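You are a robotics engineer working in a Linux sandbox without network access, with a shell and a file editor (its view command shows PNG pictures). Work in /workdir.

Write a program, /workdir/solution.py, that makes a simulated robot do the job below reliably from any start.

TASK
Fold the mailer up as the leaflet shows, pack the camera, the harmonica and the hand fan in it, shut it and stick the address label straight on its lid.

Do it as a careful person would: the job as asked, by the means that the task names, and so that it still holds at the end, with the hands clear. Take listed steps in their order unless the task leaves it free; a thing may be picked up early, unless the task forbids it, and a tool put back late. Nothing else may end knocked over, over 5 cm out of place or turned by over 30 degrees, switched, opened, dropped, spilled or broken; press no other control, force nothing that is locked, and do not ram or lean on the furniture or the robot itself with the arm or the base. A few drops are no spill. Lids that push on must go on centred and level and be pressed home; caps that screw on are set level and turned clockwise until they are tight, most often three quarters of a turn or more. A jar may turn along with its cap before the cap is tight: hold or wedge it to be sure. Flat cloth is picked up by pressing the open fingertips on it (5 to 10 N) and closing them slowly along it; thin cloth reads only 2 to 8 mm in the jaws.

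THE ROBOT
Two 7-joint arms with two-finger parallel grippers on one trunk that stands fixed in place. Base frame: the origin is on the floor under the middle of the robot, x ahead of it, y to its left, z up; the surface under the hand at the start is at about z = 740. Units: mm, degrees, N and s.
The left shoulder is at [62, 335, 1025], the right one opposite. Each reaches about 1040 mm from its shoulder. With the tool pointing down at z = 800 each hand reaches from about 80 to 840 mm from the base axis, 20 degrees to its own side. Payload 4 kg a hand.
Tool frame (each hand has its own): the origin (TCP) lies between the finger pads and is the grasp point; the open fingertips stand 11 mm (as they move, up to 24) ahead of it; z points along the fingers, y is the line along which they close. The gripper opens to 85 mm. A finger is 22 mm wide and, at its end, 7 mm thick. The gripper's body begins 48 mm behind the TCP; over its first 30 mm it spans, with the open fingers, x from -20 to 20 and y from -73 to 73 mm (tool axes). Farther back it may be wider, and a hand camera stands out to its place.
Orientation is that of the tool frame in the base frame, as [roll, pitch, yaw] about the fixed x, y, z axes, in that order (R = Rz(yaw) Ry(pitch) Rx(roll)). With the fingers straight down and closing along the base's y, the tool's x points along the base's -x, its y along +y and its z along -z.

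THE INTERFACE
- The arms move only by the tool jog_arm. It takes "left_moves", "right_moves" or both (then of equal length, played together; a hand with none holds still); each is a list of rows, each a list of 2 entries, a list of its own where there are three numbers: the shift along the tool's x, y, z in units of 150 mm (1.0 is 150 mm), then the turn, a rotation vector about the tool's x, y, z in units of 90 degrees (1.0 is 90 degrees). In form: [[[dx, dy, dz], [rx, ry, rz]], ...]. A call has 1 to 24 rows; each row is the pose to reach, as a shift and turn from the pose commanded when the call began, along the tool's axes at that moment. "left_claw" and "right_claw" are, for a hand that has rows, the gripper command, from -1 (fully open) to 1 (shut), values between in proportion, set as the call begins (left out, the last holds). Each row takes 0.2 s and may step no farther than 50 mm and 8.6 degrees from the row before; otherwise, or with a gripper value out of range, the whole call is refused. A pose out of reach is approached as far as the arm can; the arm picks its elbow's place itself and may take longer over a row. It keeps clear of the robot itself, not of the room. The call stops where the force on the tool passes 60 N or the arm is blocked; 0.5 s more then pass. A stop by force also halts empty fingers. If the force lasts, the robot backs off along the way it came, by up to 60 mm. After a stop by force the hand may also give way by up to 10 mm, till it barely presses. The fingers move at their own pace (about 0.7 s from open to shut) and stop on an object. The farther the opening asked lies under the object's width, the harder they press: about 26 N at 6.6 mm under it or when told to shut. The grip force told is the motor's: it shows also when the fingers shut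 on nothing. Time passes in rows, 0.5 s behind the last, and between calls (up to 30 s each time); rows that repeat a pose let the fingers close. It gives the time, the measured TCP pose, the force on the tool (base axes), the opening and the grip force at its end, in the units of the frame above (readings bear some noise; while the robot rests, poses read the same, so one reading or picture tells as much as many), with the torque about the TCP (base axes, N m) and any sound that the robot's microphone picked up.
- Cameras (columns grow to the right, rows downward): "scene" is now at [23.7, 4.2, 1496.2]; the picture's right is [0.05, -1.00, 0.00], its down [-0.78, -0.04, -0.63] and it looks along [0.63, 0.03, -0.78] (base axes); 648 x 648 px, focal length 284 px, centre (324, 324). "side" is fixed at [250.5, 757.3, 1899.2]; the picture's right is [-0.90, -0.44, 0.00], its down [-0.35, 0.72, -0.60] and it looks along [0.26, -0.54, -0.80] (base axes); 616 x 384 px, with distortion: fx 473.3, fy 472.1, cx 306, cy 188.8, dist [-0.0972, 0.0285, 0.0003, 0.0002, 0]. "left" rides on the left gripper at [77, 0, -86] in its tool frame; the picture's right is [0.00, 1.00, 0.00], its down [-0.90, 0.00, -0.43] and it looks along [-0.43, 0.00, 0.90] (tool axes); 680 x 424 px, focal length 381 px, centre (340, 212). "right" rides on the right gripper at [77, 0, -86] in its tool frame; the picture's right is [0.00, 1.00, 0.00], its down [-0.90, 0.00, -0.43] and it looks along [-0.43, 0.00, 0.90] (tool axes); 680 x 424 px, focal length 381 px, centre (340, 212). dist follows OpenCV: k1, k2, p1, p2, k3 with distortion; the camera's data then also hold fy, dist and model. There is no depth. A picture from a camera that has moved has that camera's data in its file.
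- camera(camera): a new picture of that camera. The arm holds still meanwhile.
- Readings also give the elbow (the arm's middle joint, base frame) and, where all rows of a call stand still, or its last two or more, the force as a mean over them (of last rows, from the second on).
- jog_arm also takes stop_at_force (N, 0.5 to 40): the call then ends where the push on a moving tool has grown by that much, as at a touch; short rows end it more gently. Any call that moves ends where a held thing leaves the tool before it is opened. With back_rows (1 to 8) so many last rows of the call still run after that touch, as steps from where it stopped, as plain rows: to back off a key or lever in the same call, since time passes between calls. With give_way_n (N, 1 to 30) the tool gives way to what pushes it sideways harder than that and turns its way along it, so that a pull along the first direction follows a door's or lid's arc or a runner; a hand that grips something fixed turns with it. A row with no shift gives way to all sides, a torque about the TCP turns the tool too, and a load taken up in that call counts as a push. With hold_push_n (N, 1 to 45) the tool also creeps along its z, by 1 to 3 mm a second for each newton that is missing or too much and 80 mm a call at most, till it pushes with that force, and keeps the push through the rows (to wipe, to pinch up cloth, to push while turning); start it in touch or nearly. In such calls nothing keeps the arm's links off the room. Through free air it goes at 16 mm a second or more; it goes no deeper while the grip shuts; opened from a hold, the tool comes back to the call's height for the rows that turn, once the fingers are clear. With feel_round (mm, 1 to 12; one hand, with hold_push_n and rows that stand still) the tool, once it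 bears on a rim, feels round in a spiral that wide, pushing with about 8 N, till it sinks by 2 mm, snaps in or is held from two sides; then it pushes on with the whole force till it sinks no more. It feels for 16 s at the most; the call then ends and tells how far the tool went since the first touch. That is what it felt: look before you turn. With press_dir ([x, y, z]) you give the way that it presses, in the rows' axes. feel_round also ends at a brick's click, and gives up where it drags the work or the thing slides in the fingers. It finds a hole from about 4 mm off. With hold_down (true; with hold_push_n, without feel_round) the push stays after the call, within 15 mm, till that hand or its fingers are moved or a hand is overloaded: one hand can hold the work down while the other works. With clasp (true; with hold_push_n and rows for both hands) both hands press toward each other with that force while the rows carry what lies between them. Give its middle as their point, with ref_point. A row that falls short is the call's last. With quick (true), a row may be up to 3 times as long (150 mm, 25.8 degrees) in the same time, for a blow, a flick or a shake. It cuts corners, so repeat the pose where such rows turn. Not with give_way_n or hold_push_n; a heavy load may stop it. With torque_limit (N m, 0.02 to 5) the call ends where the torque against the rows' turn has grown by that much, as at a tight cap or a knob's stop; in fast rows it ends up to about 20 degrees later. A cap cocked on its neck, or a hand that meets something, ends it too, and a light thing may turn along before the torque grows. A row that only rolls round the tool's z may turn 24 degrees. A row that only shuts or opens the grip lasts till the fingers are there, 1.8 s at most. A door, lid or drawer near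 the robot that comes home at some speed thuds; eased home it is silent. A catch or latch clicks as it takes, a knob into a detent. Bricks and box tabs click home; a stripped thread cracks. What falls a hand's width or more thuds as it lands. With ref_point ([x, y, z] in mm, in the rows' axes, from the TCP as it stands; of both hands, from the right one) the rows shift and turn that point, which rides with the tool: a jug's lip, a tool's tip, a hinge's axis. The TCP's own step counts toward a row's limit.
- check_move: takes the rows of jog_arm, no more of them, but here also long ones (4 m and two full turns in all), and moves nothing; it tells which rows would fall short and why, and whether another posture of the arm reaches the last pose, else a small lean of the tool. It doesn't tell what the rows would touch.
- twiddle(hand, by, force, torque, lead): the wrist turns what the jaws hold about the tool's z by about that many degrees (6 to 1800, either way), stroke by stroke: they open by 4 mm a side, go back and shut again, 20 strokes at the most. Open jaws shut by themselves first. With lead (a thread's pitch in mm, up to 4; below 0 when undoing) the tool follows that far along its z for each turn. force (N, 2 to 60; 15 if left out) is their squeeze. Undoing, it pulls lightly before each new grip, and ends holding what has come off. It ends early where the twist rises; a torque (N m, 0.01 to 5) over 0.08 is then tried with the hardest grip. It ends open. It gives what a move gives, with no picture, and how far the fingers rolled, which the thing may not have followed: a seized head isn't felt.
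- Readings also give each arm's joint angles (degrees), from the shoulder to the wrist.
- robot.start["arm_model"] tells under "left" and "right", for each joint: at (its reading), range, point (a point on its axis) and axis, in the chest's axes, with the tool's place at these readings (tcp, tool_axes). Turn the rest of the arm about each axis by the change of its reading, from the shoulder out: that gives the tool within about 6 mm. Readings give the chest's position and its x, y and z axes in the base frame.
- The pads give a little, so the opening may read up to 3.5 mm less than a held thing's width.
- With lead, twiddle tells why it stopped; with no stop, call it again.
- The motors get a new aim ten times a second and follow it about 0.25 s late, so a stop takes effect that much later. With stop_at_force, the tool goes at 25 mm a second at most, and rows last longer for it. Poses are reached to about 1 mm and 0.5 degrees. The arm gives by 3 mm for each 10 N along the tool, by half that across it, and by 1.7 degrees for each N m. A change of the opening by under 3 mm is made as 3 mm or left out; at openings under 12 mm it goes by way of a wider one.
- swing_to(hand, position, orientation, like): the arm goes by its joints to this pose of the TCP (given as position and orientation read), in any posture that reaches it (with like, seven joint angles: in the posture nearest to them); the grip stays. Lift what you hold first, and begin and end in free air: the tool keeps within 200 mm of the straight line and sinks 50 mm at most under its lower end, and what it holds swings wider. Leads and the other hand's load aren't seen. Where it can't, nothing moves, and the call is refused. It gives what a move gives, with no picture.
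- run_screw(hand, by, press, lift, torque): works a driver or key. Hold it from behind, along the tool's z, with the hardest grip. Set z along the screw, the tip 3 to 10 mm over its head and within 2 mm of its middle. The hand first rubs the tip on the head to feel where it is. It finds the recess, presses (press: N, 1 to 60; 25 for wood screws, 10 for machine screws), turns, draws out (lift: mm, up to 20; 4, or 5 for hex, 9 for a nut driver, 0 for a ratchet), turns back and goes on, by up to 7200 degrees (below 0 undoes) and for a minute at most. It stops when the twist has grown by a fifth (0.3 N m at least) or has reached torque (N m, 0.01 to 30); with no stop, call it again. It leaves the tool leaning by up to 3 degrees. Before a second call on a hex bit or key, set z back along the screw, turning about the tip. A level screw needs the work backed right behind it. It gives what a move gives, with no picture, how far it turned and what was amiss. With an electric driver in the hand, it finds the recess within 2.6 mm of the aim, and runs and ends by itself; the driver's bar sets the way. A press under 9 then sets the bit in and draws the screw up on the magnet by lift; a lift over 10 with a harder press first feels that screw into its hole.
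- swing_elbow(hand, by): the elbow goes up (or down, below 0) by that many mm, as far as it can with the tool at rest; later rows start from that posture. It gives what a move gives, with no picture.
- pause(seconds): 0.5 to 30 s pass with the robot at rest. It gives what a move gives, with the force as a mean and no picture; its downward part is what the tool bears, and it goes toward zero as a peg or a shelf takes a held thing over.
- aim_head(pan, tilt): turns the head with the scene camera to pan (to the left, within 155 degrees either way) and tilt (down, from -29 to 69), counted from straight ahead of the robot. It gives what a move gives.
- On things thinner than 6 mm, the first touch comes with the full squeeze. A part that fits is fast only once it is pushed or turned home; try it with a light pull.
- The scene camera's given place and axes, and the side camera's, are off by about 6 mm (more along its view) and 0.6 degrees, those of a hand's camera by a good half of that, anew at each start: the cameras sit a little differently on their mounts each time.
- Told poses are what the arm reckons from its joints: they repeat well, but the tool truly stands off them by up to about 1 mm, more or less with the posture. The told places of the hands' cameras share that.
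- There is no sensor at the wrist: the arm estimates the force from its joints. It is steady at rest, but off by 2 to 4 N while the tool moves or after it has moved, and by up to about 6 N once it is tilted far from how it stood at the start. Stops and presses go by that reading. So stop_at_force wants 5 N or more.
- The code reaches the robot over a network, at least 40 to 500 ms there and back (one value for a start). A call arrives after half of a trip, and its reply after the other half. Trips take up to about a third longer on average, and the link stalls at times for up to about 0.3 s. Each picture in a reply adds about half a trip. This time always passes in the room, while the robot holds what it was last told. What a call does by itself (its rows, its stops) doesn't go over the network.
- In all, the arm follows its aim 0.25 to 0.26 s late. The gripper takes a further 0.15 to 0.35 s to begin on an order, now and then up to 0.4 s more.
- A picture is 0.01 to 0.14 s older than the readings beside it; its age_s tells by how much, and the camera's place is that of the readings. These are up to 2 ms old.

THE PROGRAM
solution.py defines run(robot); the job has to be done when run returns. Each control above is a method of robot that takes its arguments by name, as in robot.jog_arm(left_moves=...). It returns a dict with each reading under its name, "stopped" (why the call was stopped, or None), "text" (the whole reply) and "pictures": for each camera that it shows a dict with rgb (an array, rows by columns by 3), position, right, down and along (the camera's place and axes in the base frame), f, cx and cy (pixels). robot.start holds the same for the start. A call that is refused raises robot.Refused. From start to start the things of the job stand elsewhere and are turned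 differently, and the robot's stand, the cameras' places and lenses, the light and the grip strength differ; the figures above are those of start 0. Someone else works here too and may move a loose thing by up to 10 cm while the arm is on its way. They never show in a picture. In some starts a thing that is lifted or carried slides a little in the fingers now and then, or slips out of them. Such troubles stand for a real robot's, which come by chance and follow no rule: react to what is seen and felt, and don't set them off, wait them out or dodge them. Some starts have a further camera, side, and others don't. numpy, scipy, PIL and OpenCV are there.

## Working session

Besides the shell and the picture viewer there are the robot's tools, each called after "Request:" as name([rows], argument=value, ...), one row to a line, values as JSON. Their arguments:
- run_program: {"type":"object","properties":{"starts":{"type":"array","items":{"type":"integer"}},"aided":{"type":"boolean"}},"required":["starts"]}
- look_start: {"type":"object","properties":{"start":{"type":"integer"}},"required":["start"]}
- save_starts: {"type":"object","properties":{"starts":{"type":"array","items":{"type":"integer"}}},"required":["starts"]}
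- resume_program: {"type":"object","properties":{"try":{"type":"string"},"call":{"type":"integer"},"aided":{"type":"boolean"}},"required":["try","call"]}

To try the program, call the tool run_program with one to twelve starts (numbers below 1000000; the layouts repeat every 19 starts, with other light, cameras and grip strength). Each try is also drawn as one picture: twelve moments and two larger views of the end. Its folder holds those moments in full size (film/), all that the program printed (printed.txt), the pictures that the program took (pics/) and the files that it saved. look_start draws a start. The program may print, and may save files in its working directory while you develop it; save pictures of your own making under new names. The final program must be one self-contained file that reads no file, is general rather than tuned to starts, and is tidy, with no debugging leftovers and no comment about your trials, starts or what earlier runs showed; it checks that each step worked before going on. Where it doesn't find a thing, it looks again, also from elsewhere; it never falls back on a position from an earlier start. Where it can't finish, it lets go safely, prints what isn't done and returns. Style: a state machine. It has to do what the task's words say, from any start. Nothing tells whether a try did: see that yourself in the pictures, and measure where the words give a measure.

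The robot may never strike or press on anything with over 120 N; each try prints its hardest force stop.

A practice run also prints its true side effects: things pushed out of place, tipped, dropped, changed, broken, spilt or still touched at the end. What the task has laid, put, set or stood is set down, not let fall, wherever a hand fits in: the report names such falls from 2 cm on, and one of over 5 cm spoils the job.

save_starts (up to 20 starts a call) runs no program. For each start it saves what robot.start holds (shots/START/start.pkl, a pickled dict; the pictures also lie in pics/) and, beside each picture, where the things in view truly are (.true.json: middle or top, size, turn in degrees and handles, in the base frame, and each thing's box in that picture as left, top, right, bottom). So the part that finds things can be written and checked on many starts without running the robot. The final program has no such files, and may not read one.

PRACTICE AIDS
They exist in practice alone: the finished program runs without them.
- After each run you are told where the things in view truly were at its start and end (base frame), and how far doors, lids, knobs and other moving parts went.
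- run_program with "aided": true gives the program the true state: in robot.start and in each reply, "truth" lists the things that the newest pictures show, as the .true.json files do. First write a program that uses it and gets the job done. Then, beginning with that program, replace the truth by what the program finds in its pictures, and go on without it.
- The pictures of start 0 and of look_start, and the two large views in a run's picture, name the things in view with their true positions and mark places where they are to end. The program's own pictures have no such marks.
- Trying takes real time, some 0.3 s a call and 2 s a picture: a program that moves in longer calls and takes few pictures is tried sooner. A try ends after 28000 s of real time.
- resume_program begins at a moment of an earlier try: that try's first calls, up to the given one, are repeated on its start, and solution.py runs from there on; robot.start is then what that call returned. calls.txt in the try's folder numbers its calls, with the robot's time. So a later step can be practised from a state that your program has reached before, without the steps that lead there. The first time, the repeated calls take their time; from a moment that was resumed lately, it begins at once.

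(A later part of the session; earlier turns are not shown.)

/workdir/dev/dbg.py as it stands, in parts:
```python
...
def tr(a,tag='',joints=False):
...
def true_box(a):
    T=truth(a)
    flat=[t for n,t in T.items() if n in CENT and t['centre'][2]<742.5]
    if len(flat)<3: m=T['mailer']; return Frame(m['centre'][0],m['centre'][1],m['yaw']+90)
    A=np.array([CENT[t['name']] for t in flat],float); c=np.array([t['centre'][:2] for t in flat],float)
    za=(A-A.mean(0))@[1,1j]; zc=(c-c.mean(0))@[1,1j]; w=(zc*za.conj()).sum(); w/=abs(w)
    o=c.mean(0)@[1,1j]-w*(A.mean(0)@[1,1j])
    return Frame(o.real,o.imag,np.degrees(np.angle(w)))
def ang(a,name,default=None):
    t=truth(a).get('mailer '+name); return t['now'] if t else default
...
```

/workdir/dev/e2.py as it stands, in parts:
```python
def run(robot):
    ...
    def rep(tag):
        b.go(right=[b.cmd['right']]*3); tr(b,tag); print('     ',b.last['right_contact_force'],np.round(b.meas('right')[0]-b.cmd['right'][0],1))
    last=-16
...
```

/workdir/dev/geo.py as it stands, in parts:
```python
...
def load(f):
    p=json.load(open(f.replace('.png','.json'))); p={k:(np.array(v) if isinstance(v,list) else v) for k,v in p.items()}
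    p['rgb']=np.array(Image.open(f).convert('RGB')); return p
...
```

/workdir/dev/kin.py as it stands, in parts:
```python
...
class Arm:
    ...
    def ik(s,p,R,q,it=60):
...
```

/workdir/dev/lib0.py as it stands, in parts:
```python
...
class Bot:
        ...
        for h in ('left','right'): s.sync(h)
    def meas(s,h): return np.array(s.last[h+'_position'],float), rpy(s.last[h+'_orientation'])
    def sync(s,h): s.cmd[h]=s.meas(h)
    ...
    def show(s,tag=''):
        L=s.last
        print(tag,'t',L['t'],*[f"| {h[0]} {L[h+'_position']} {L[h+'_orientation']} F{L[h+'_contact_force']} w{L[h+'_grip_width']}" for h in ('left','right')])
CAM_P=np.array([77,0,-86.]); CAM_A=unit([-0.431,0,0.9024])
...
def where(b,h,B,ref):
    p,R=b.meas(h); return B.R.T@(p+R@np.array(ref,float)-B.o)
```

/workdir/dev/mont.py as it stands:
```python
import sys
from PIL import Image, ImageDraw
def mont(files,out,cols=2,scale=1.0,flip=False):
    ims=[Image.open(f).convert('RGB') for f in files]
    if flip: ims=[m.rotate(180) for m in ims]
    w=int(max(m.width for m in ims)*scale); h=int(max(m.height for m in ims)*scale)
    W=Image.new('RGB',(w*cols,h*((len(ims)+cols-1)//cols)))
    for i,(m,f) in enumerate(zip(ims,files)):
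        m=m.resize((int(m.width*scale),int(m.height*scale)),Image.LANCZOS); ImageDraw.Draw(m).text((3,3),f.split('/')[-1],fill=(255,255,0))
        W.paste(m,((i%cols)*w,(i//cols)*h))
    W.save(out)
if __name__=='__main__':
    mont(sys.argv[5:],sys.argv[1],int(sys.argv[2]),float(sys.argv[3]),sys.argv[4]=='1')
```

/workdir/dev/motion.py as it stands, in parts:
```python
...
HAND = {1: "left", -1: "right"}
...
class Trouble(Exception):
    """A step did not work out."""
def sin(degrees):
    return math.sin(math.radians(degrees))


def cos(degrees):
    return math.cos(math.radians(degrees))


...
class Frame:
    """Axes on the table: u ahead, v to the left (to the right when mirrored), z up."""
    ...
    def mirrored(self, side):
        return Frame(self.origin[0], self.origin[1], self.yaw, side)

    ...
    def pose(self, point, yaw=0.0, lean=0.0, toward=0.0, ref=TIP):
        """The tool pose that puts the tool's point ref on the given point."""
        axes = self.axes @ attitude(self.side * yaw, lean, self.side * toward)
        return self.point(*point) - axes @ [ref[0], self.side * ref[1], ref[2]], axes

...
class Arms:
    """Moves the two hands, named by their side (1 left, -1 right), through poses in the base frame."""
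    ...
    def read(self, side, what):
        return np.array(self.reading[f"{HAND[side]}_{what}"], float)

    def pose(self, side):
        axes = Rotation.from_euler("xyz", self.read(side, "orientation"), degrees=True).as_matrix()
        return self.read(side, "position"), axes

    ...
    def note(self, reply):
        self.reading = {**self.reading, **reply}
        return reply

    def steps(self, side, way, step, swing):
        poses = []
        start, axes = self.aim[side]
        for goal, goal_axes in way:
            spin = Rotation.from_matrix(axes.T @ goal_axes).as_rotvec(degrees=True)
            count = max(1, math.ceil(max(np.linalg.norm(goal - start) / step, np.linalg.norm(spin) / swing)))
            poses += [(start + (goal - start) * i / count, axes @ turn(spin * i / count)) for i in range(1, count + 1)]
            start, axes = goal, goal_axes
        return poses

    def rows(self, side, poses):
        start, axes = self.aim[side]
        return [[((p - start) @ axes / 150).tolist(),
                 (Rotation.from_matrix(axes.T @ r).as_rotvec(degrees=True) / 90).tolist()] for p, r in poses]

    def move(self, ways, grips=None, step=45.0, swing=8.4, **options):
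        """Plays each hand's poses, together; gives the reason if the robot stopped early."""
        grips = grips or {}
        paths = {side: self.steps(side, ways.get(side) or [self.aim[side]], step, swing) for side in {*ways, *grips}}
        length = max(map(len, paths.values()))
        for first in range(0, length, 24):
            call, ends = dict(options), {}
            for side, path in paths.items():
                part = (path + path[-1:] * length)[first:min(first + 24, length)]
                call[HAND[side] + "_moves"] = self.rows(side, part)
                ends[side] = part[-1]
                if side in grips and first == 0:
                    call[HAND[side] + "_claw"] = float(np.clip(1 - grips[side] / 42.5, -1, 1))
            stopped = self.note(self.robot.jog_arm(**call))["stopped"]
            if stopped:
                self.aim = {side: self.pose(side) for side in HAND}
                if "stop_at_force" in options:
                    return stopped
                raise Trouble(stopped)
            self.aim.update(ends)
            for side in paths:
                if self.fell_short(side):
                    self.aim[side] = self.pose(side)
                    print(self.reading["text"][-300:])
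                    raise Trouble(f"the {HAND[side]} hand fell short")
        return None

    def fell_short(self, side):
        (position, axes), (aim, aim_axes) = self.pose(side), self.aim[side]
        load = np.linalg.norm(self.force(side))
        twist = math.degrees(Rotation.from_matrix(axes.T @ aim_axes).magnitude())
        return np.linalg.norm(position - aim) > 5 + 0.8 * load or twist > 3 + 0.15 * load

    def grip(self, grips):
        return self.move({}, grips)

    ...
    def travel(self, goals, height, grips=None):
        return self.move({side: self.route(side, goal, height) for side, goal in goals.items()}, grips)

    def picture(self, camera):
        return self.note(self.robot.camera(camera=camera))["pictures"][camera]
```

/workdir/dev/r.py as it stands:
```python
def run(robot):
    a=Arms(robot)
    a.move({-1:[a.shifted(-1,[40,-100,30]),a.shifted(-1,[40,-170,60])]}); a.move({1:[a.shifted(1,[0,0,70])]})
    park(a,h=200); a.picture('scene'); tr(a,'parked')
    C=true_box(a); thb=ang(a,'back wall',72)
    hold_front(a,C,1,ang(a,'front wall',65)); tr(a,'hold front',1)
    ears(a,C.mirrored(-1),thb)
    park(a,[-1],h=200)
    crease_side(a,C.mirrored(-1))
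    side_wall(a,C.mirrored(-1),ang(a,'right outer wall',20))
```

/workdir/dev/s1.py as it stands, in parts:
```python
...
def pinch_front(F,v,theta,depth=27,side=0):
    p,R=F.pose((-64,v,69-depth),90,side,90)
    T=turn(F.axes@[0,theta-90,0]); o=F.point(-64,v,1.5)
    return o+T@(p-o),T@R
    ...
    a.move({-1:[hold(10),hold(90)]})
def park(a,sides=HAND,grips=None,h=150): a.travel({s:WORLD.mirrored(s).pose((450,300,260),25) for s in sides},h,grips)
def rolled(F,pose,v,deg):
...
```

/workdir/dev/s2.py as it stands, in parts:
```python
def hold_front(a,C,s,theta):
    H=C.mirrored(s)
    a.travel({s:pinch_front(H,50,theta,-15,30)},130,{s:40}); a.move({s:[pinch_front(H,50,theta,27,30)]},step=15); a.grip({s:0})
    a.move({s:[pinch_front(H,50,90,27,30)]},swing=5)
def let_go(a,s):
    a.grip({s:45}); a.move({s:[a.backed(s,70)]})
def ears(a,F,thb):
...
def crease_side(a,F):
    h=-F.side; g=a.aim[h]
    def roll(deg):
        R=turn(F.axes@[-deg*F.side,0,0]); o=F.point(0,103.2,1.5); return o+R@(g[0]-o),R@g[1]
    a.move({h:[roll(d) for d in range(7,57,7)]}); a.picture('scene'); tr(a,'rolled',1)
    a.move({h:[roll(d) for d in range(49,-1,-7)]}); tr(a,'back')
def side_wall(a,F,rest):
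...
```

Request:
resume_program(try="022_start18", call=52, aided=true)

```text
start 18: the program crashed; ended at 118 s after 1 calls; force stops 0; side effects: return box left side is still touched; return box lid is still touched; picture: runs/023_start18/film.png
truly, at the start (base frame, mm): mailer middle [478.0, 45.0, 741.0], turned -92.0 degrees; camera middle [452.0, -350.0, 750.0], turned 123.0 degrees; mailer inside top [482.0, 45.0, 743.0], turned -92.0 degrees; harmonica middle [566.0, -276.0, 749.0], turned -61.0 degrees; hand fan middle [787.0, -295.0, 748.0], turned 117.0 degrees; address label middle [469.0, 398.0, 815.0], turned -85.0 degrees; mailer left wall top middle [485.0, 220.0, 741.0], turned to 0.0 degrees (shut 90.0, open 0.0); mailer left outer wall middle [484.0, 183.0, 741.0], turned to 0.0 degrees (shut 90.0, open 0.0); mailer left inner wall middle [487.0, 258.0, 741.0], turned to 0.0 degrees (shut 90.0, open 0.0); mailer right inner wall middle [470.0, -168.0, 741.0], turned to 0.0 degrees (shut 90.0, open 0.0); mailer left back ear middle [580.0, 170.0, 741.0], turned to 0.0 degrees (shut 90.0, open 0.0); mailer right wall top middle [471.0, -131.0, 741.0], turned to 0.0 degrees (shut 90.0, open 0.0); mailer left front ear middle [386.0, 177.0, 741.0], turned to -0.0 degrees (shut 90.0, open 0.0); label feeder middle [507.0, 401.0, 777.0], turned -85.0 degrees; mailer right outer wall middle [473.0, -93.0, 741.0], turned to 0.0 degrees (shut 90.0, open 0.0); mailer back wall middle [577.0, 41.0, 741.0], turned to -0.0 degrees (shut 90.0, open 0.0)
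truly, at the end (base frame, mm): mailer middle [465.0, 21.0, 741.0], turned -87.0 degrees; camera middle [452.0, -350.0, 750.0], turned 123.0 degrees; mailer inside top [469.0, 21.0, 743.0], turned -87.0 degrees; harmonica middle [567.0, -278.0, 749.0], turned -60.0 degrees; hand fan middle [787.0, -295.0, 748.0], turned 117.0 degrees; address label middle [469.0, 398.0, 815.0], turned -85.0 degrees; mailer left wall top middle [456.0, 197.0, 741.0], turned to 1.0 degrees (shut 90.0, open 0.0); mailer left outer wall middle [458.0, 159.0, 741.0], turned to -0.1 degrees (shut 90.0, open 0.0); mailer left inner wall middle [455.0, 234.0, 743.0], turned to 1.0 degrees (shut 90.0, open 0.0); mailer right back ear middle [539.0, -104.0, 774.0], turned to -0.8 degrees (shut 90.0, open 0.0); mailer right lid wing middle [545.0, -93.0, 873.0], turned to 11.6 degrees (shut 90.0, open 0.0); mailer left back ear middle [527.0, 153.0, 774.0], turned to -0.8 degrees (shut 90.0, open 0.0); mailer left front ear middle [381.0, 146.0, 772.0], turned to 0.2 degrees (shut 90.0, open 0.0); mailer back wall middle [533.0, 24.0, 776.0], turned to 82.7 degrees (shut 90.0, open 0.0); mailer lid middle [545.0, 25.0, 872.0], turned to 0.3 degrees (shut 90.0, open 0.0); mailer right outer wall middle [471.0, -117.0, 742.0], turned to -0.0 degrees (shut 90.0, open 0.0)
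truly, parts that move: mailer left wall top turns from 90 (shut) to 0 (open) degrees: 0 at the start, 0 to 1 on the way, 1 at the end; mailer left outer wall turns from 90 (shut) to 0 (open) degrees: 0 at the start, -0.1 to 0 on the way, -0.1 at the end; mailer left inner wall turns from 90 (shut) to 0 (open) degrees: 0 at the start, 0 to 1.1 on the way, 1 at the end; mailer right inner wall turns from 90 (shut) to 0 (open) degrees: 0 at the start, 0 to 0 on the way, 0 at the end; mailer left back ear turns from 90 (shut) to 0 (open) degrees: 0 at the start, -5.7 to 0 on the way, -0.8 at the end; mailer right wall top turns from 90 (shut) to 0 (open) degrees: 0 at the start, 0 to 0 on the way, 0 at the end; mailer left front ear turns from 90 (shut) to 0 (open) degrees: -0 at the start, -0 to 0.2 on the way, 0.2 at the end; mailer right outer wall turns from 90 (shut) to 0 (open) degrees: 0 at the start, 0 to 0 on the way, -0 at the end
: row 1 (row 1: joint 6 at its end (1 is at the shoulder); short by 13.0 mm and 0.0 degrees)
right joints allow a turn about the tool's z of: [240.0, -110.0]
chest position: [-0.4, -0.2, 1024.7]
chest axes: [[1.0, 0.0, 0.0003], [0.0, 1.0, 0.0001], [-0.0003, -0.0001, 1.0]]
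head pan, tilt: [1.9, 59.1]
Traceback (most recent call last):
  File "solution.py", line 349, in run
    a.move({-1:[a.shifted(-1,[40,-100,30]),a.shifted(-1,[40,-170,60])]}); a.move({1:[a.shifted(1,[0,0,70])]})
    ~~~~~~^^^^^^^^^^^^^^^^^^^^^^^^^^^^^^^^^^^^^^^^^^^^^^^^^^^^^^^^^^^^^^
  File "solution.py", line 175, in move
    raise Trouble(f"the {HAND[side]} hand fell short")
<run_path>.Trouble: the right hand fell short
```

```bash
cd /workdir; python3 - <<'E'
s=open('dev/motion.py').read()
a=s.index('    def move(self'); b=s.index('    def fell_short')
s=s[:a]+'''    def move(self, ways, grips=None, step=45.0, swing=8.4, **options):
        """Plays each hand's poses, together, and tells whether a touch that was asked for ended them early."""
        grips = dict(grips or {})
        ways = {side: ways.get(side) or [self.aim[side]] for side in {*ways, *grips}}
        for _ in range(12):
            paths = {side: self.steps(side, way, step, swing) for side, way in ways.items()}
            length = min(24, max(map(len, paths.values())))
            call = {HAND[side] + "_moves": self.rows(side, (path + path[-1:] * length)[:length]) for side, path in paths.items()}
            call.update({HAND[side] + "_claw": float(np.clip(1 - width / 42.5, -1, 1)) for side, width in grips.items()})
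            stopped = self.note(self.robot.jog_arm(**call, **options))["stopped"]
            if stopped:
                self.aim = {side: self.pose(side) for side in HAND}
                if "stop_at_force" in options:
                    return True
                raise Trouble(stopped)
            self.aim.update({side: path[:length][-1] for side, path in paths.items()})
            short = [side for side in paths if self.fell_short(side)]
            self.aim.update({side: self.pose(side) for side in short})
            if "short by" in self.reading["text"]: print("SHORT", [l[:260] for l in self.reading["text"].split("\\n") if "short by" in l])
            grips, ways = {}, {side: path[length:] for side, path in paths.items() if path[length:]}
            if any(side not in ways for side in short):
                break
            if not ways:
                return False
        raise Trouble("a hand could not reach its pose")

'''+s[b:]
s=s.replace('max(np.linalg.norm(goal - start) / step, np.linalg.norm(spin) / swing)))','max(np.linalg.norm(goal - start) / step, np.linalg.norm(spin) / swing) - 1e-6))')
open('dev/motion.py','w').write(s)
E
sed -i 's/a.move({-1:\[a.shifted(-1,\[40,-100,30\]),a.shifted(-1,\[40,-170,60\])\]});/p,R=a.aim[-1]; a.move({-1:[(p+[25,-170,0],attitude(-90,55,-70))]}); tr(a,"rest");/' dev/r.py; cat dev/motion.py dev/dbg.py dev/s1.py dev/s2.py dev/r.py > solution.py
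```

```text
(no output)
```

Request:
resume_program(try="022_start18", call=52, aided=true)

```text
start 18: the program crashed; ended at 120 s after 2 calls; force stops 0; side effects: none; picture: runs/024_start18/film.png
truly, at the start (base frame, mm): mailer middle [478.0, 45.0, 741.0], turned -92.0 degrees; camera middle [452.0, -350.0, 750.0], turned 123.0 degrees; mailer inside top [482.0, 45.0, 743.0], turned -92.0 degrees; harmonica middle [566.0, -276.0, 749.0], turned -61.0 degrees; hand fan middle [787.0, -295.0, 748.0], turned 117.0 degrees; address label middle [469.0, 398.0, 815.0], turned -85.0 degrees; mailer left wall top middle [485.0, 220.0, 741.0], turned to 0.0 degrees (shut 90.0, open 0.0); mailer left outer wall middle [484.0, 183.0, 741.0], turned to 0.0 degrees (shut 90.0, open 0.0); mailer left inner wall middle [487.0, 258.0, 741.0], turned to 0.0 degrees (shut 90.0, open 0.0); mailer right inner wall middle [470.0, -168.0, 741.0], turned to 0.0 degrees (shut 90.0, open 0.0); mailer left back ear middle [580.0, 170.0, 741.0], turned to 0.0 degrees (shut 90.0, open 0.0); mailer right wall top middle [471.0, -131.0, 741.0], turned to 0.0 degrees (shut 90.0, open 0.0); mailer left front ear middle [386.0, 177.0, 741.0], turned to -0.0 degrees (shut 90.0, open 0.0); label feeder middle [507.0, 401.0, 777.0], turned -85.0 degrees; mailer right outer wall middle [473.0, -93.0, 741.0], turned to 0.0 degrees (shut 90.0, open 0.0); mailer back wall middle [577.0, 41.0, 741.0], turned to -0.0 degrees (shut 90.0, open 0.0)
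truly, at the end (base frame, mm): mailer middle [464.0, 22.0, 741.0], turned -87.0 degrees; camera middle [452.0, -350.0, 750.0], turned 123.0 degrees; mailer inside top [468.0, 22.0, 743.0], turned -87.0 degrees; harmonica middle [567.0, -278.0, 749.0], turned -60.0 degrees; hand fan middle [787.0, -295.0, 748.0], turned 117.0 degrees; address label middle [469.0, 398.0, 815.0], turned -85.0 degrees; mailer left wall top middle [456.0, 198.0, 742.0], turned to 1.0 degrees (shut 90.0, open 0.0); mailer left outer wall middle [457.0, 160.0, 741.0], turned to 0.0 degrees (shut 90.0, open 0.0); mailer left inner wall middle [454.0, 235.0, 743.0], turned to 1.0 degrees (shut 90.0, open 0.0); mailer left back ear middle [529.0, 154.0, 774.0], turned to -0.8 degrees (shut 90.0, open 0.0); mailer left front ear middle [380.0, 147.0, 772.0], turned to 0.2 degrees (shut 90.0, open 0.0); mailer left lid wing middle [547.0, 144.0, 871.0], turned to 1.1 degrees (shut 90.0, open 0.0); mailer right back ear middle [541.0, -103.0, 774.0], turned to -0.8 degrees (shut 90.0, open 0.0); mailer right inner wall middle [474.0, -191.0, 742.0], turned to -0.0 degrees (shut 90.0, open 0.0); mailer right lid wing middle [554.0, -91.0, 872.0], turned to 11.5 degrees (shut 90.0, open 0.0); mailer right wall top middle [473.0, -154.0, 741.0], turned to 0.0 degrees (shut 90.0, open 0.0)
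truly, parts that move: mailer left wall top turns from 90 (shut) to 0 (open) degrees: 0 at the start, 0 to 1 on the way, 1 at the end; mailer left outer wall turns from 90 (shut) to 0 (open) degrees: 0 at the start, -0.1 to 0 on the way, 0 at the end; mailer left inner wall turns from 90 (shut) to 0 (open) degrees: 0 at the start, 0 to 1 on the way, 1 at the end; mailer right inner wall turns from 90 (shut) to 0 (open) degrees: 0 at the start, 0 to 0 on the way, -0 at the end; mailer left back ear turns from 90 (shut) to 0 (open) degrees: 0 at the start, -0.8 to 0 on the way, -0.8 at the end; mailer right wall top turns from 90 (shut) to 0 (open) degrees: 0 at the start, 0 to 0 on the way, 0 at the end; mailer left front ear turns from 90 (shut) to 0 (open) degrees: -0 at the start, -0 to 0.2 on the way, 0.2 at the end; mailer right outer wall turns from 90 (shut) to 0 (open) degrees: 0 at the start, 0 to 0 on the way, 0 at the end
rest t119 M[465,21,741]y3t0 Rwing=12 FL[-2,1,21] FR[-1,-2,1]
Traceback (most recent call last):
  File "solution.py", line 348, in run
    p,R=a.aim[-1]; a.move({-1:[(p+[25,-170,0],attitude(-90,55,-70))]}); tr(a,"rest"); a.move({1:[a.shifted(1,[0,0,70])]})
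                                                                                      ~~~~~~^^^^^^^^^^^^^^^^^^^^^^^^^^^^^
  File "solution.py", line 175, in move
    raise Trouble("a hand could not reach its pose")
<run_path>.Trouble: a hand could not reach its pose
```

```bash
cd /workdir; tail -1 runs/024_start18/calls.txt; cat > dev/r.py <<'E'
def run(robot):
    a=Arms(robot)
    park(a,h=200); a.picture('scene'); tr(a,'parked')
    C=true_box(a)
    hold_front(a,C,1,ang(a,'front wall',65)); tr(a,'hold front',1)
    a.move({1:[pinch_front(C,50,t,27,30-30*(t-90)/45) for t in range(97,140,7)]}); tr(a,'139')
    for k in range(2): a.note(robot.pause(seconds=30)); tr(a,'pause')
    a.move({1:[pinch_front(C,50,t,27,30-30*max(0,t-90)/45) for t in range(132,75,-7)]}); a.grip({1:50}); tr(a,'open')
    a.note(robot.pause(seconds=20)); tr(a,'later')
    a.grip({1:0}); a.move({1:[pinch_front(C,50,90,27,30)]})
    thb=ang(a,'back wall',78)
    ears(a,C.mirrored(-1),thb)
    park(a,[-1],h=200)
    crease_side(a,C.mirrored(-1))
    side_wall(a,C.mirrored(-1),ang(a,'right outer wall',20))
E
cat dev/motion.py dev/dbg.py dev/s1.py dev/s2.py dev/r.py > solution.py
```

```text
54 119.8 s jog_arm
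```

Request:
resume_program(try="024_start18", call=54, aided=true)

```text
start 18: the program crashed; ended at 128 s after 3 calls; force stops 0; side effects: none; picture: runs/025_start18/film.png
truly, at the start (base frame, mm): mailer middle [478.0, 45.0, 741.0], turned -92.0 degrees; camera middle [452.0, -350.0, 750.0], turned 123.0 degrees; mailer inside top [482.0, 45.0, 743.0], turned -92.0 degrees; harmonica middle [566.0, -276.0, 749.0], turned -61.0 degrees; hand fan middle [787.0, -295.0, 748.0], turned 117.0 degrees; address label middle [469.0, 398.0, 815.0], turned -85.0 degrees; mailer left wall top middle [485.0, 220.0, 741.0], turned to 0.0 degrees (shut 90.0, open 0.0); mailer left outer wall middle [484.0, 183.0, 741.0], turned to 0.0 degrees (shut 90.0, open 0.0); mailer left inner wall middle [487.0, 258.0, 741.0], turned to 0.0 degrees (shut 90.0, open 0.0); mailer right inner wall middle [470.0, -168.0, 741.0], turned to 0.0 degrees (shut 90.0, open 0.0); mailer left back ear middle [580.0, 170.0, 741.0], turned to 0.0 degrees (shut 90.0, open 0.0); mailer right wall top middle [471.0, -131.0, 741.0], turned to 0.0 degrees (shut 90.0, open 0.0); mailer left front ear middle [386.0, 177.0, 741.0], turned to -0.0 degrees (shut 90.0, open 0.0); label feeder middle [507.0, 401.0, 777.0], turned -85.0 degrees; mailer right outer wall middle [473.0, -93.0, 741.0], turned to 0.0 degrees (shut 90.0, open 0.0); mailer back wall middle [577.0, 41.0, 741.0], turned to -0.0 degrees (shut 90.0, open 0.0)
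truly, at the end (base frame, mm): mailer middle [464.0, 22.0, 741.0], turned -87.0 degrees; camera middle [452.0, -350.0, 750.0], turned 123.0 degrees; mailer inside top [468.0, 22.0, 743.0], turned -87.0 degrees; harmonica middle [567.0, -278.0, 749.0], turned -60.0 degrees; hand fan middle [787.0, -295.0, 748.0], turned 117.0 degrees; address label middle [469.0, 398.0, 815.0], turned -85.0 degrees; mailer left front ear middle [380.0, 147.0, 772.0], turned to 0.2 degrees (shut 90.0, open 0.0); mailer front wall middle [386.0, 18.0, 773.0], turned to 65.2 degrees (shut 90.0, open 0.0); mailer left outer wall middle [457.0, 160.0, 741.0], turned to 0.0 degrees (shut 90.0, open 0.0); mailer left lid wing middle [547.0, 144.0, 871.0], turned to 1.1 degrees (shut 90.0, open 0.0); mailer left wall top middle [456.0, 198.0, 742.0], turned to 1.0 degrees (shut 90.0, open 0.0); mailer lid middle [553.0, 26.0, 871.0], turned to 0.0 degrees (shut 90.0, open 0.0); mailer left back ear middle [529.0, 154.0, 774.0], turned to -0.8 degrees (shut 90.0, open 0.0); mailer back wall middle [535.0, 25.0, 776.0], turned to 79.0 degrees (shut 90.0, open 0.0); mailer left inner wall middle [454.0, 235.0, 743.0], turned to 1.0 degrees (shut 90.0, open 0.0); mailer tuck flap middle [571.0, 27.0, 962.0], turned to 0.0 degrees (shut 90.0, open 0.0)
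truly, parts that move: mailer left wall top turns from 90 (shut) to 0 (open) degrees: 0 at the start, 0 to 1 on the way, 1 at the end; mailer left outer wall turns from 90 (shut) to 0 (open) degrees: 0 at the start, -0.1 to 0 on the way, 0 at the end; mailer left inner wall turns from 90 (shut) to 0 (open) degrees: 0 at the start, 0 to 1 on the way, 1 at the end; mailer right inner wall turns from 90 (shut) to 0 (open) degrees: 0 at the start, 0 to 0 on the way, -0 at the end; mailer left back ear turns from 90 (shut) to 0 (open) degrees: 0 at the start, -0.8 to 0 on the way, -0.8 at the end; mailer right wall top turns from 90 (shut) to 0 (open) degrees: 0 at the start, 0 to 0 on the way, 0 at the end; mailer left front ear turns from 90 (shut) to 0 (open) degrees: -0 at the start, -0 to 0.2 on the way, 0.2 at the end; mailer right outer wall turns from 90 (shut) to 0 (open) degrees: 0 at the start, 0 to 0 on the way, 0 at the end
parked t124 M[464,22,741]y3t0 Rwing=12 FL[0,0,-1] FR[-1,1,2]
SHORT ['left hand out of reach, approached as far as the arm can: row 10 (row 10: joint 4 at its end (1 is at the shoulder); short by 21.0 mm and 5.0 degrees)']
Traceback (most recent call last):
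  File "solution.py", line 350, in run
    hold_front(a,C,1,ang(a,'front wall',65)); tr(a,'hold front',1)
    ~~~~~~~~~~^^^^^^^^^^^^^^^^^^^^^^^^^^^^^^
  File "solution.py", line 308, in hold_front
    a.travel({s:pinch_front(H,50,theta,-15,30)},130,{s:40}); a.move({s:[pinch_front(H,50,theta,27,30)]},step=15); a.grip({s:0})
    ~~~~~~~~^^^^^^^^^^^^^^^^^^^^^^^^^^^^^^^^^^^^^^^^^^^^^^^
  File "solution.py", line 205, in travel
    return self.move({side: self.route(side, goal, height) for side, goal in goals.items()}, grips)
           ~~~~~~~~~^^^^^^^^^^^^^^^^^^^^^^^^^^^^^^^^^^^^^^^^^^^^^^^^^^^^^^^^^^^^^^^^^^^^^^^^^^^^^^^
  File "solution.py", line 175, in move
    raise Trouble("a hand could not reach its pose")
<run_path>.Trouble: a hand could not reach its pose
```

```bash
cd /workdir; cat dev/kin.py | head -70; tail -1 runs/025_start18/calls.txt
```

```text
import pickle,numpy as np,math
from scipy.spatial.transform import Rotation as Rot
AM=pickle.load(open('/workdir/shots/0/start.pkl','rb'))['arm_model']
def rod(a,t):
    K=np.array([[0,-a[2],a[1]],[a[2],0,-a[0]],[-a[1],a[0],0]]); return np.eye(3)+math.sin(t)*K+(1-math.cos(t))*K@K
class Arm:
    def __init__(s,h):
        m=AM[h]; s.h=h; s.at=np.radians(m['at']); s.lo,s.hi=np.radians(m['range']).T
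        s.pt=np.array(m['point'])+[0,0,1025]; s.ax=np.array(m['axis']); s.ax/=np.linalg.norm(s.ax,axis=1)[:,None]
        s.tcp=np.array(m['tcp'])+[0,0,1025]; s.R0=np.array(m['tool_axes']).T
    def fk(s,q):
        R=np.eye(3); t=np.zeros(3); P=[];A=[]
        for i in range(7):
            P.append(R@s.pt[i]+t); A.append(R@s.ax[i])
            Ri=rod(s.ax[i],q[i]-s.at[i]); t=t+R@(s.pt[i]-Ri@s.pt[i]); R=R@Ri
        return R@s.tcp+t,R@s.R0,np.array(P),np.array(A)
    def ik(s,p,R,q,it=60):
        q=q.copy()
        for _ in range(it):
            x,Rx,P,A=s.fk(q)
            e=np.r_[(p-x)/300,Rot.from_matrix(R@Rx.T).as_rotvec()]
            J=np.vstack([np.cross(A,x-P).T/300,A.T])
            m=np.radians(20); g=np.maximum(0,s.lo+m-q)-np.maximum(0,q-s.hi+m)
            if np.linalg.norm(e)<1e-3 and _>3: break
            Jp=J.T@np.linalg.inv(J@J.T+1e-3*np.eye(6))
            dq=Jp@e+(np.eye(7)-Jp@J)@g*0.3
            dq*=min(1,0.2/np.abs(dq).max()); q=np.clip(q+dq,s.lo,s.hi)
        return q,np.linalg.norm(e)*300
if __name__=='__main__':
    a=Arm('right'); x,R,P,A=a.fk(np.radians([39.8, 48.2, 52.1, 117.8, -57.4, 44.3, -123.6])); print(x,P[3])
    print(np.linalg.norm(P[3]-P[1]),np.linalg.norm(P[5]-P[3]),np.linalg.norm(x-P[5]))
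57 127.5 s jog_arm
```

```bash
cd /workdir; cat > dev/mock.py <<'E'
"""Dry run: echoes poses, reports reach / clearance problems."""
import sys,pickle,numpy as np,math
sys.path.insert(0,'/workdir/dev')
from kin import Arm
from scipy.spatial.transform import Rotation as Rot
from scipy.spatial import cKDTree
def reach(w): return math.sqrt(57.5**2-(w/2-5.7)**2)-33
def cloud(W):
    t=reach(W); P=[]
    for z,hw,hx in [(t,W/2+7.3,11),(t-9,W/2+7.3,11),(t-18,W/2+7.3,11),(t-34,W/2+20,13),(t-50,W/2+32-W/12,14),(-48,50+W*.27,20),(-64,62+W*.13,20),(-78,58+W*.17,20)]:
        P+=[(x,y,z) for x in (-hx,hx) for y in ([-hw,hw,-W/2,W/2] if z>-20 else np.linspace(-hw,hw,7))]
    for z in range(-50,-320,-20):
        r=37 if z>-140 else 46
        P+=[(r*math.cos(a),r*math.sin(a),z) for a in np.arange(0,6.28,.52)]
    P+=[(x,y,z) for x in (55,78,100) for y in (-21,21) for z in (-115,-80)]
    P+=[(85,y,z) for y in (-45,0,45) for z in (-150,-175,-200)]
    return np.array(P)
class Mock:
    class Refused(Exception): pass
    def __init__(s,start=18,quiet=False):
        s.start=pickle.load(open(f'/workdir/shots/{start}/start.pkl','rb')); s.t=0; s.arm={h:Arm(h) for h in ('left','right')}
        s.p={h:np.array(s.start[h+'_position']) for h in s.arm}; s.R={h:Rot.from_euler('xyz',s.start[h+'_orientation'],degrees=True).as_matrix() for h in s.arm}
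        s.q={h:np.radians(s.start[h+'_joint angles']) for h in s.arm}; s.W={h:85 for h in s.arm}; s.log=[]; s.quiet=quiet; s.obst=[]
    def reply(s):
        r={'t':s.t,'stopped':None,'text':'','pictures':{c:None for c in ('scene','left','right','side')},'truth':[]}
        for h in s.arm:
            r.update({h+'_position':s.p[h],h+'_orientation':Rot.from_matrix(s.R[h]).as_euler('xyz',degrees=True),h+'_contact_force':[0,0,0],h+'_moment':[0,0,0],h+'_grip_width':s.W[h],h+'_gripper_force':0,h+'_joint angles':np.degrees(s.q[h])})
        return r
    def camera(s,camera): return s.reply()
    def pause(s,seconds): s.t+=seconds; return s.reply()
    def aim_head(s,**k): return s.reply()
    def swing_to(s,hand,position,orientation,like=None):
        s.p[hand]=np.array(position); s.R[hand]=Rot.from_euler('xyz',orientation,degrees=True).as_matrix()
        s.q[hand]=s.arm[hand].ik(s.p[hand],s.R[hand],np.radians(like))[0]; return s.reply()
    def jog_arm(s,**k):
        base={h:(s.p[h].copy(),s.R[h].copy()) for h in s.arm}; bad={}
        def flag(key,val,worse=max): bad[key]=round(worse(val,bad.get(key,val)))
        for h in s.arm:
            if h+'_claw' in k: s.W[h]=(1-k[h+'_claw'])*42.5
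        n=len(k.get('left_moves') or k['right_moves']); assert n<=24
        for i in range(n):
            for h in s.arm:
                if h+'_moves' not in k: continue
                d,r=k[h+'_moves'][i]; p=base[h][0]+base[h][1]@np.array(d)*150; R=base[h][1]@Rot.from_rotvec(np.array(r)*90,degrees=True).as_matrix()
                assert np.linalg.norm(p-s.p[h])<50.01 and Rot.from_matrix(R.T@s.R[h]).magnitude()<np.radians(8.61)
                s.p[h],s.R[h]=p,R
                w=p-309.5*R[:,2]; sp=np.linalg.norm(w-[62,335 if h=='left' else -335,1025])
                if sp<262: flag(h+' near',sp,min)
                if sp>712: flag(h+' far',sp)
                if w[0]<175 and abs(w[1])<400 and w[2]<1150: flag(h+' chest x',w[0],min)
                s.q[h],e=s.arm[h].ik(p,R,s.q[h],25)
                if e>3: flag(h+' ik '+str(np.where(np.minimum(s.q[h]-s.arm[h].lo,s.arm[h].hi-s.q[h])<.01)[0]+1),e)
                if abs(s.q[h][5])<np.radians(8): flag(h+' wrist straight',abs(np.degrees(s.q[h][5])),min)
            C={h:s.p[h]+cloud(s.W[h])@s.R[h].T for h in s.arm}
            d=cKDTree(C['left']).query(C['right'])[0].min()
            if d<22: flag('hands',d,min)
            for h in s.arm:
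                if h+'_moves' not in k: continue
                z=C[h][24:,2].min()-740
                if z<8: flag(h+' body low',z,min)
                for name,f in s.obst:
                    c=f(C[h])
                    if c<8: flag(h+' '+name,c,min)
        s.t+=n*.2+.5
        if bad:
            s.log.append(bad)
            if not s.quiet: print('   !!',bad)
        return s.reply()
if __name__=='__main__':
    ns={}; src=open('/workdir/solution.py').read()
    src+='''
def tr(a,tag='',joints=False): print(tag,end='; ')
_tb=[None]
def true_box(a): return BOX
'''
    exec(src,ns); ns['BOX']=ns['Frame'](*map(float,sys.argv[1].split(',')))
    m=Mock(); a=ns['Arms'](m); ns['home'](a); m.start=m.reply(); ns['run'](m); print('t',m.t)
E
cat > dev/r.py <<'E'
def run(robot):
    a=Arms(robot)
    park(a,h=200); a.picture('scene'); tr(a,'parked')
    C=true_box(a); th=ang(a,'front wall',65)
    a.travel({1:pinch_front(C,50,th,-15)},100,{1:40}); a.move({1:[pinch_front(C,50,th)]},step=15); a.grip({1:0})
    C=Frame(490,0,0)
    a.move({1:[pinch_front(C,50,90)]},step=12,swing=5)
    a.move({1:[pinch_front(C,50,t) for t in range(97,140,7)]}); tr(a,'139')
    for k in range(2): a.note(robot.pause(seconds=30)); tr(a,'pause')
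    a.move({1:[pinch_front(C,50,t) for t in range(132,75,-7)]}); a.grip({1:50}); tr(a,'open')
    a.note(robot.pause(seconds=20)); tr(a,'later'); let_go(a,1)
    hold_front(a,C,1,ang(a,'front wall',78)); tr(a,'hold front',1)
    thb=ang(a,'back wall',78)
    ears(a,C.mirrored(-1),thb)
    park(a,[-1],h=200)
    crease_side(a,C.mirrored(-1))
    side_wall(a,C.mirrored(-1),ang(a,'right outer wall',20))
E
cat dev/motion.py dev/dbg.py dev/s1.py dev/s2.py dev/r.py > solution.py; python3 dev/mock.py 464,22,3
```

```text
parked; 139; pause; pause; open; later;    !! {'left wrist straight': 0}
   !! {'left wrist straight': 3}
   !! {'left wrist straight': 8}
   !! {'left wrist straight': 1}
hold front; back ear start; back ear 154; rel; front ear start; front ear 154; rel;    !! {'hands': 10}
rolled; back; under; 90; opened; over; b15 W49/49; b28 W45/45; b40 W39/39; b52 W33/33; b62 W27/27; b72 W21/21; b80 W17/17; shut 0.0; open; up; t 141.69999999999996
```

```bash
cd /workdir; sed -i 's/pose((450,300,260),25)/pose((440,400,260),25)/' dev/s1.py; sed -i 's/pinch_front(H,50,theta,-15,30)/pinch_front(H,60,theta,-10,18)/; s/pinch_front(H,50,theta,27,30)/pinch_front(H,60,theta,27,18)/; s/pinch_front(H,50,90,27,30)/pinch_front(H,60,90,27,18)/; s/theta,-10,18)},130/theta,-10,18)},100/' dev/s2.py
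cat dev/motion.py dev/dbg.py dev/s1.py dev/s2.py dev/r.py > solution.py; python3 dev/mock.py 464,22,3
```

```text
parked; 139; pause; pause; open; later;    !! {'left wrist straight': 3}
   !! {'left wrist straight': 3}
hold front; back ear start; back ear 154; rel; front ear start; front ear 154; rel; rolled; back; under; 90; opened; over; b15 W49/49; b28 W45/45; b40 W39/39; b52 W33/33; b62 W27/27; b72 W21/21; b80 W17/17; shut 0.0; open; up; t 142.1
```

Request:
resume_program(try="025_start18", call=56, aided=true)

```text
start 18: the program crashed; ended at 291 s after 49 calls; force stops 0; side effects: return box front is still touched; return box right side is still touched; return box right inner is still touched; picture: runs/026_start18/film.png
truly, at the start (base frame, mm): mailer middle [478.0, 45.0, 741.0], turned -92.0 degrees; camera middle [452.0, -350.0, 750.0], turned 123.0 degrees; mailer inside top [482.0, 45.0, 743.0], turned -92.0 degrees; harmonica middle [566.0, -276.0, 749.0], turned -61.0 degrees; hand fan middle [787.0, -295.0, 748.0], turned 117.0 degrees; address label middle [469.0, 398.0, 815.0], turned -85.0 degrees; mailer left wall top middle [485.0, 220.0, 741.0], turned to 0.0 degrees (shut 90.0, open 0.0); mailer left outer wall middle [484.0, 183.0, 741.0], turned to 0.0 degrees (shut 90.0, open 0.0); mailer left inner wall middle [487.0, 258.0, 741.0], turned to 0.0 degrees (shut 90.0, open 0.0); mailer right inner wall middle [470.0, -168.0, 741.0], turned to 0.0 degrees (shut 90.0, open 0.0); mailer left back ear middle [580.0, 170.0, 741.0], turned to 0.0 degrees (shut 90.0, open 0.0); mailer right wall top middle [471.0, -131.0, 741.0], turned to 0.0 degrees (shut 90.0, open 0.0); mailer left front ear middle [386.0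, 177.0, 741.0], turned to -0.0 degrees (shut 90.0, open 0.0); label feeder middle [507.0, 401.0, 777.0], turned -85.0 degrees; mailer right outer wall middle [473.0, -93.0, 741.0], turned to 0.0 degrees (shut 90.0, open 0.0); mailer back wall middle [577.0, 41.0, 741.0], turned to -0.0 degrees (shut 90.0, open 0.0)
truly, at the end (base frame, mm): mailer middle [492.0, 1.0, 741.0], turned -90.0 degrees; camera middle [452.0, -350.0, 750.0], turned 123.0 degrees; mailer inside top [496.0, 1.0, 743.0], turned -90.0 degrees; harmonica middle [586.0, -310.0, 749.0], turned -61.0 degrees; hand fan middle [787.0, -295.0, 748.0], turned 117.0 degrees; address label middle [469.0, 398.0, 815.0], turned -85.0 degrees; mailer right wall top middle [493.0, -100.0, 814.0], turned to 30.7 degrees (shut 90.0, open 0.0); mailer right inner wall middle [492.0, -65.0, 817.0], turned to 58.3 degrees (shut 90.0, open 0.0); mailer right outer wall middle [493.0, -102.0, 776.0], turned to 90.3 degrees (shut 90.0, open 0.0); mailer right front ear middle [457.0, -100.0, 775.0], turned to 90.0 degrees (shut 90.0, open 0.0); mailer right back ear middle [547.0, -96.0, 784.0], turned to 96.5 degrees (shut 90.0, open 0.0); mailer left front ear middle [426.0, 129.0, 775.0], turned to -1.4 degrees (shut 90.0, open 0.0); mailer front wall middle [428.0, 0.0, 776.0], turned to 89.7 degrees (shut 90.0, open 0.0); mailer left outer wall middle [490.0, 139.0, 742.0], turned to 0.6 degrees (shut 90.0, open 0.0); mailer right lid wing middle [611.0, -114.0, 863.0], turned to 25.3 degrees (shut 90.0, open 0.0); mailer back wall middle [572.0, 1.0, 772.0], turned to 61.3 degrees (shut 90.0, open 0.0)
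truly, parts that move: mailer left wall top turns from 90 (shut) to 0 (open) degrees: 0 at the start, 0 to 1.3 on the way, 1.3 at the end; mailer left outer wall turns from 90 (shut) to 0 (open) degrees: 0 at the start, -0.1 to 2.3 on the way, 0.6 at the end; mailer left inner wall turns from 90 (shut) to 0 (open) degrees: 0 at the start, 0 to 1 on the way, 1 at the end; mailer right inner wall turns from 90 (shut) to 0 (open) degrees: 0 at the start, 0 to 78.7 on the way, 58.3 at the end; mailer left back ear turns from 90 (shut) to 0 (open) degrees: 0 at the start, -1.1 to 0 on the way, -1.1 at the end; mailer right wall top turns from 90 (shut) to 0 (open) degrees: 0 at the start, 0 to 34 on the way, 30.7 at the end; mailer left front ear turns from 90 (shut) to 0 (open) degrees: -0 at the start, -4.1 to 0.2 on the way, -1.4 at the end; mailer right outer wall turns from 90 (shut) to 0 (open) degrees: 0 at the start, -9.8 to 90.4 on the way, 90.3 at the end
R[1,1,2] l[56,63,-3,35,23,112,33] r[-59,28,-73,95,27,77,136]
back t262 Lfear=-2 Lout=2 M[491,-2,746]y0t2 Rfear=77 Rout=12 bwall=58 fwall=90 FL[-2,-2,5] FR[0,0,2]
under t266 Lfear=-2 Lout=2 M[491,-2,746]y0t2 Rbear=20 Rfear=77 Rin=2 Rout=12 Rtop=2 fwall=90 FL[-3,-1,4] FR[2,-4,1] l[2,39,-32,113,10,23,53] r[-52,76,-69,105,42,41,155]
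90 t269 Lout=2 M[493,-1,745]y0t2 Rbear=83 Rfear=89 Rin=8 Rout=82 Rtop=8 Rwing=25 fwall=89 FL[-1,0,2] FR[-1,0,0]
opened t271 Lout=2 M[493,-1,746]y0t2 Rbear=92 Rfear=90 Rin=10 Rout=90 Rtop=10 Rwing=25 fwall=89 FL[-2,0,3] FR[-2,-2,-1]
over t274 M[492,1,741]y0t0 Rbear=96 Rfear=89 Rin=45 Rout=87 Rtop=34 Rwing=25 bwall=57 fwall=89 FL[-1,1,1] FR[-2,2,9]
b15 W49/53 t276 M[492,1,741]y1t0 Rbear=100 Rfear=90 Rin=48 Rout=90 Rtop=32 Rwing=25 bwall=58 fwall=89 FL[-2,2,1] FR[-3,-2,16]
b28 W45/50 t278 M[492,1,741]y1t0 Rbear=100 Rfear=90 Rin=46 Rout=90 Rtop=34 Rwing=25 bwall=58 fwall=89 FL[-1,1,0] FR[-4,-4,29]
b40 W39/48 t279 M[492,1,741]y1t0 Rbear=99 Rfear=90 Rin=55 Rout=90 Rtop=28 Rwing=25 bwall=59 fwall=89 FL[-2,2,1] FR[-1,-3,17]
b52 W33/48 t280 M[492,1,741]y1t0 Rbear=99 Rfear=90 Rin=62 Rout=90 Rtop=24 Rwing=25 bwall=59 fwall=89 FL[-2,2,1] FR[1,0,18]
b62 W27/48 t281 M[492,1,741]y1t0 Rbear=98 Rfear=90 Rin=69 Rout=90 Rtop=20 Rwing=25 bwall=59 fwall=90 FL[-2,1,0] FR[0,3,18]
b72 W21/48 t282 M[492,1,741]y1t0 Rbear=96 Rfear=90 Rin=74 Rout=88 Rtop=17 Rwing=25 bwall=60 fwall=90 FL[-2,1,0] FR[0,4,17]
b80 W17/48 t283 M[492,1,741]y1t0 Rbear=94 Rfear=89 Rin=77 Rout=87 Rtop=17 Rwing=25 bwall=60 fwall=90 FL[-2,1,1] FR[1,5,17]
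shut 47.6 t284 M[492,1,741]y1t0 Rbear=92 Rfear=89 Rin=79 Rout=85 Rtop=17 Rwing=25 bwall=60 fwall=90 FL[-2,1,1] FR[0,5,16]
Traceback (most recent call last):
  File "solution.py", line 362, in run
    side_wall(a,C.mirrored(-1),ang(a,'right outer wall',20))
    ~~~~~~~~~^^^^^^^^^^^^^^^^^^^^^^^^^^^^^^^^^^^^^^^^^^^^^^^
  File "solution.py", line 345, in side_wall
    a.grip({s:30}); tr(a,'open'); a.move({s:[a.shifted(s,[0,0,110])]}); a.picture(HAND[s]); tr(a,'up')
    ~~~~~~^^^^^^^^
  File "solution.py", line 184, in grip
    return self.move({}, grips)
           ~~~~~~~~~^^^^^^^^^^^
  File "solution.py", line 175, in move
    raise Trouble("a hand could not reach its pose")
<run_path>.Trouble: a hand could not reach its pose
```

```bash
cd /workdir; head -n 20 runs/026_start18/printed.txt | cut -c1-260; ls runs/026_start18/pics | grep png | tr '\n' ' '; cd runs/026_start18; python3 ../../dev/mont.py ../../v/m.png 2 0.9 0 $(ls pics/*_scene.png | tail -4)
```

```text
parked t126 M[464,22,741]y3t0 Rwing=12 FL[-1,-1,-1] FR[-1,1,1]
139 t138 M[494,0,743]y1t1 bwall=58 fwall=137 FL[-3,0,1] FR[0,0,0] l[16,81,-32,31,7,112,55]
pause t169 Lfear=-4 M[492,0,743]y0t1 Rfear=-4 bwall=57 fwall=137 FL[-6,-3,3] FR[-1,1,0] l[16,82,-32,31,7,112,55]
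pause t200 Lfear=-4 M[492,0,742]y0t1 Rfear=-4 bwall=56 fwall=138 FL[-4,2,1] FR[-1,1,0] l[16,82,-32,31,7,112,55]
open t204 M[491,1,741]y1t0 bwall=60 fwall=76 FL[-1,0,0] FR[0,0,0]
later t225 M[491,1,741]y1t0 bwall=60 fwall=76 FL[-1,0,0] FR[-1,-1,1]
hold front t234 M[492,0,742]y0t0 bwall=62 fwall=90 FL[-2,2,-1] FR[0,1,1] l[-2,42,-39,113,23,24,41] r[-60,31,-78,95,31,79,132]
back ear start t238 M[492,0,742]y0t0 Rwing=11 fwall=90 FL[-1,1,-1] FR[0,-4,0] l[-2,42,-39,113,23,24,41] r[-40,87,-74,85,36,47,161]
back ear 154 t242 Lout=2 M[487,12,746]y3t2 Rbear=32 Rout=-10 Rtop=5 Rwing=12 bwall=108 fwall=93 FL[-11,19,10] FR[9,-26,7] l[-3,42,-40,113,22,26,42] right OFF 21mm 2deg r[-6,56,-53,86,44,55,123]
rel t245 Lout=2 M[491,-1,757]y0t10 Rbear=14 Rout=-2 Rwing=13 bwall=90 fwall=100 FL[-3,1,1] FR[0,-2,0]
front ear start t247 Lout=2 M[492,-1,745]y0t2 Rout=-2 bwall=79 fwall=90 FL[0,0,1] FR[-1,-2,2]
front ear 154 t251 M[491,0,744]y0t2 Rbear=14 Rfear=153 Rout=-2 Rwing=25 bwall=78 fwall=90 FL[-2,2,0] FR[1,-1,0] l[-2,42,-39,113,23,25,41] r[-9,51,-54,106,46,38,114]
rel t254 Lout=2 M[491,-1,745]y0t2 Rbear=14 Rfear=78 Rout=-2 Rwing=25 fwall=90 FL[-1,0,1] FR[0,-1,0]
rolled t259 M[493,-57,828]y2t47 Rbear=45 Rfear=84 Rout=38 bwall=42 fwall=88 FL[0,1,2] FR[1,1,2] l[56,63,-3,35,23,112,33] r[-59,28,-73,95,27,77,136]
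back t262 Lfear=-2 Lout=2 M[491,-2,746]y0t2 Rfear=77 Rout=12 bwall=58 fwall=90 FL[-2,-2,5] FR[0,0,2]
under t266 Lfear=-2 Lout=2 M[491,-2,746]y0t2 Rbear=20 Rfear=77 Rin=2 Rout=12 Rtop=2 fwall=90 FL[-3,-1,4] FR[2,-4,1] l[2,39,-32,113,10,23,53] r[-52,76,-69,105,42,41,155]
90 t269 Lout=2 M[493,-1,745]y0t2 Rbear=83 Rfear=89 Rin=8 Rout=82 Rtop=8 Rwing=25 fwall=89 FL[-1,0,2] FR[-1,0,0]
opened t271 Lout=2 M[493,-1,746]y0t2 Rbear=92 Rfear=90 Rin=10 Rout=90 Rtop=10 Rwing=25 fwall=89 FL[-2,0,3] FR[-2,-2,-1]
over t274 M[492,1,741]y0t0 Rbear=96 Rfear=89 Rin=45 Rout=87 Rtop=34 Rwing=25 bwall=57 fwall=89 FL[-1,1,1] FR[-2,2,9]
b15 W49/53 t276 M[492,1,741]y1t0 Rbear=100 Rfear=90 Rin=48 Rout=90 Rtop=32 Rwing=25 bwall=58 fwall=89 FL[-2,2,1] FR[-3,-2,16]
075_scene.png 077_scene.png 101_scene.png 110_right.png 113_scene.png 117_scene.png 121_scene.png 
```

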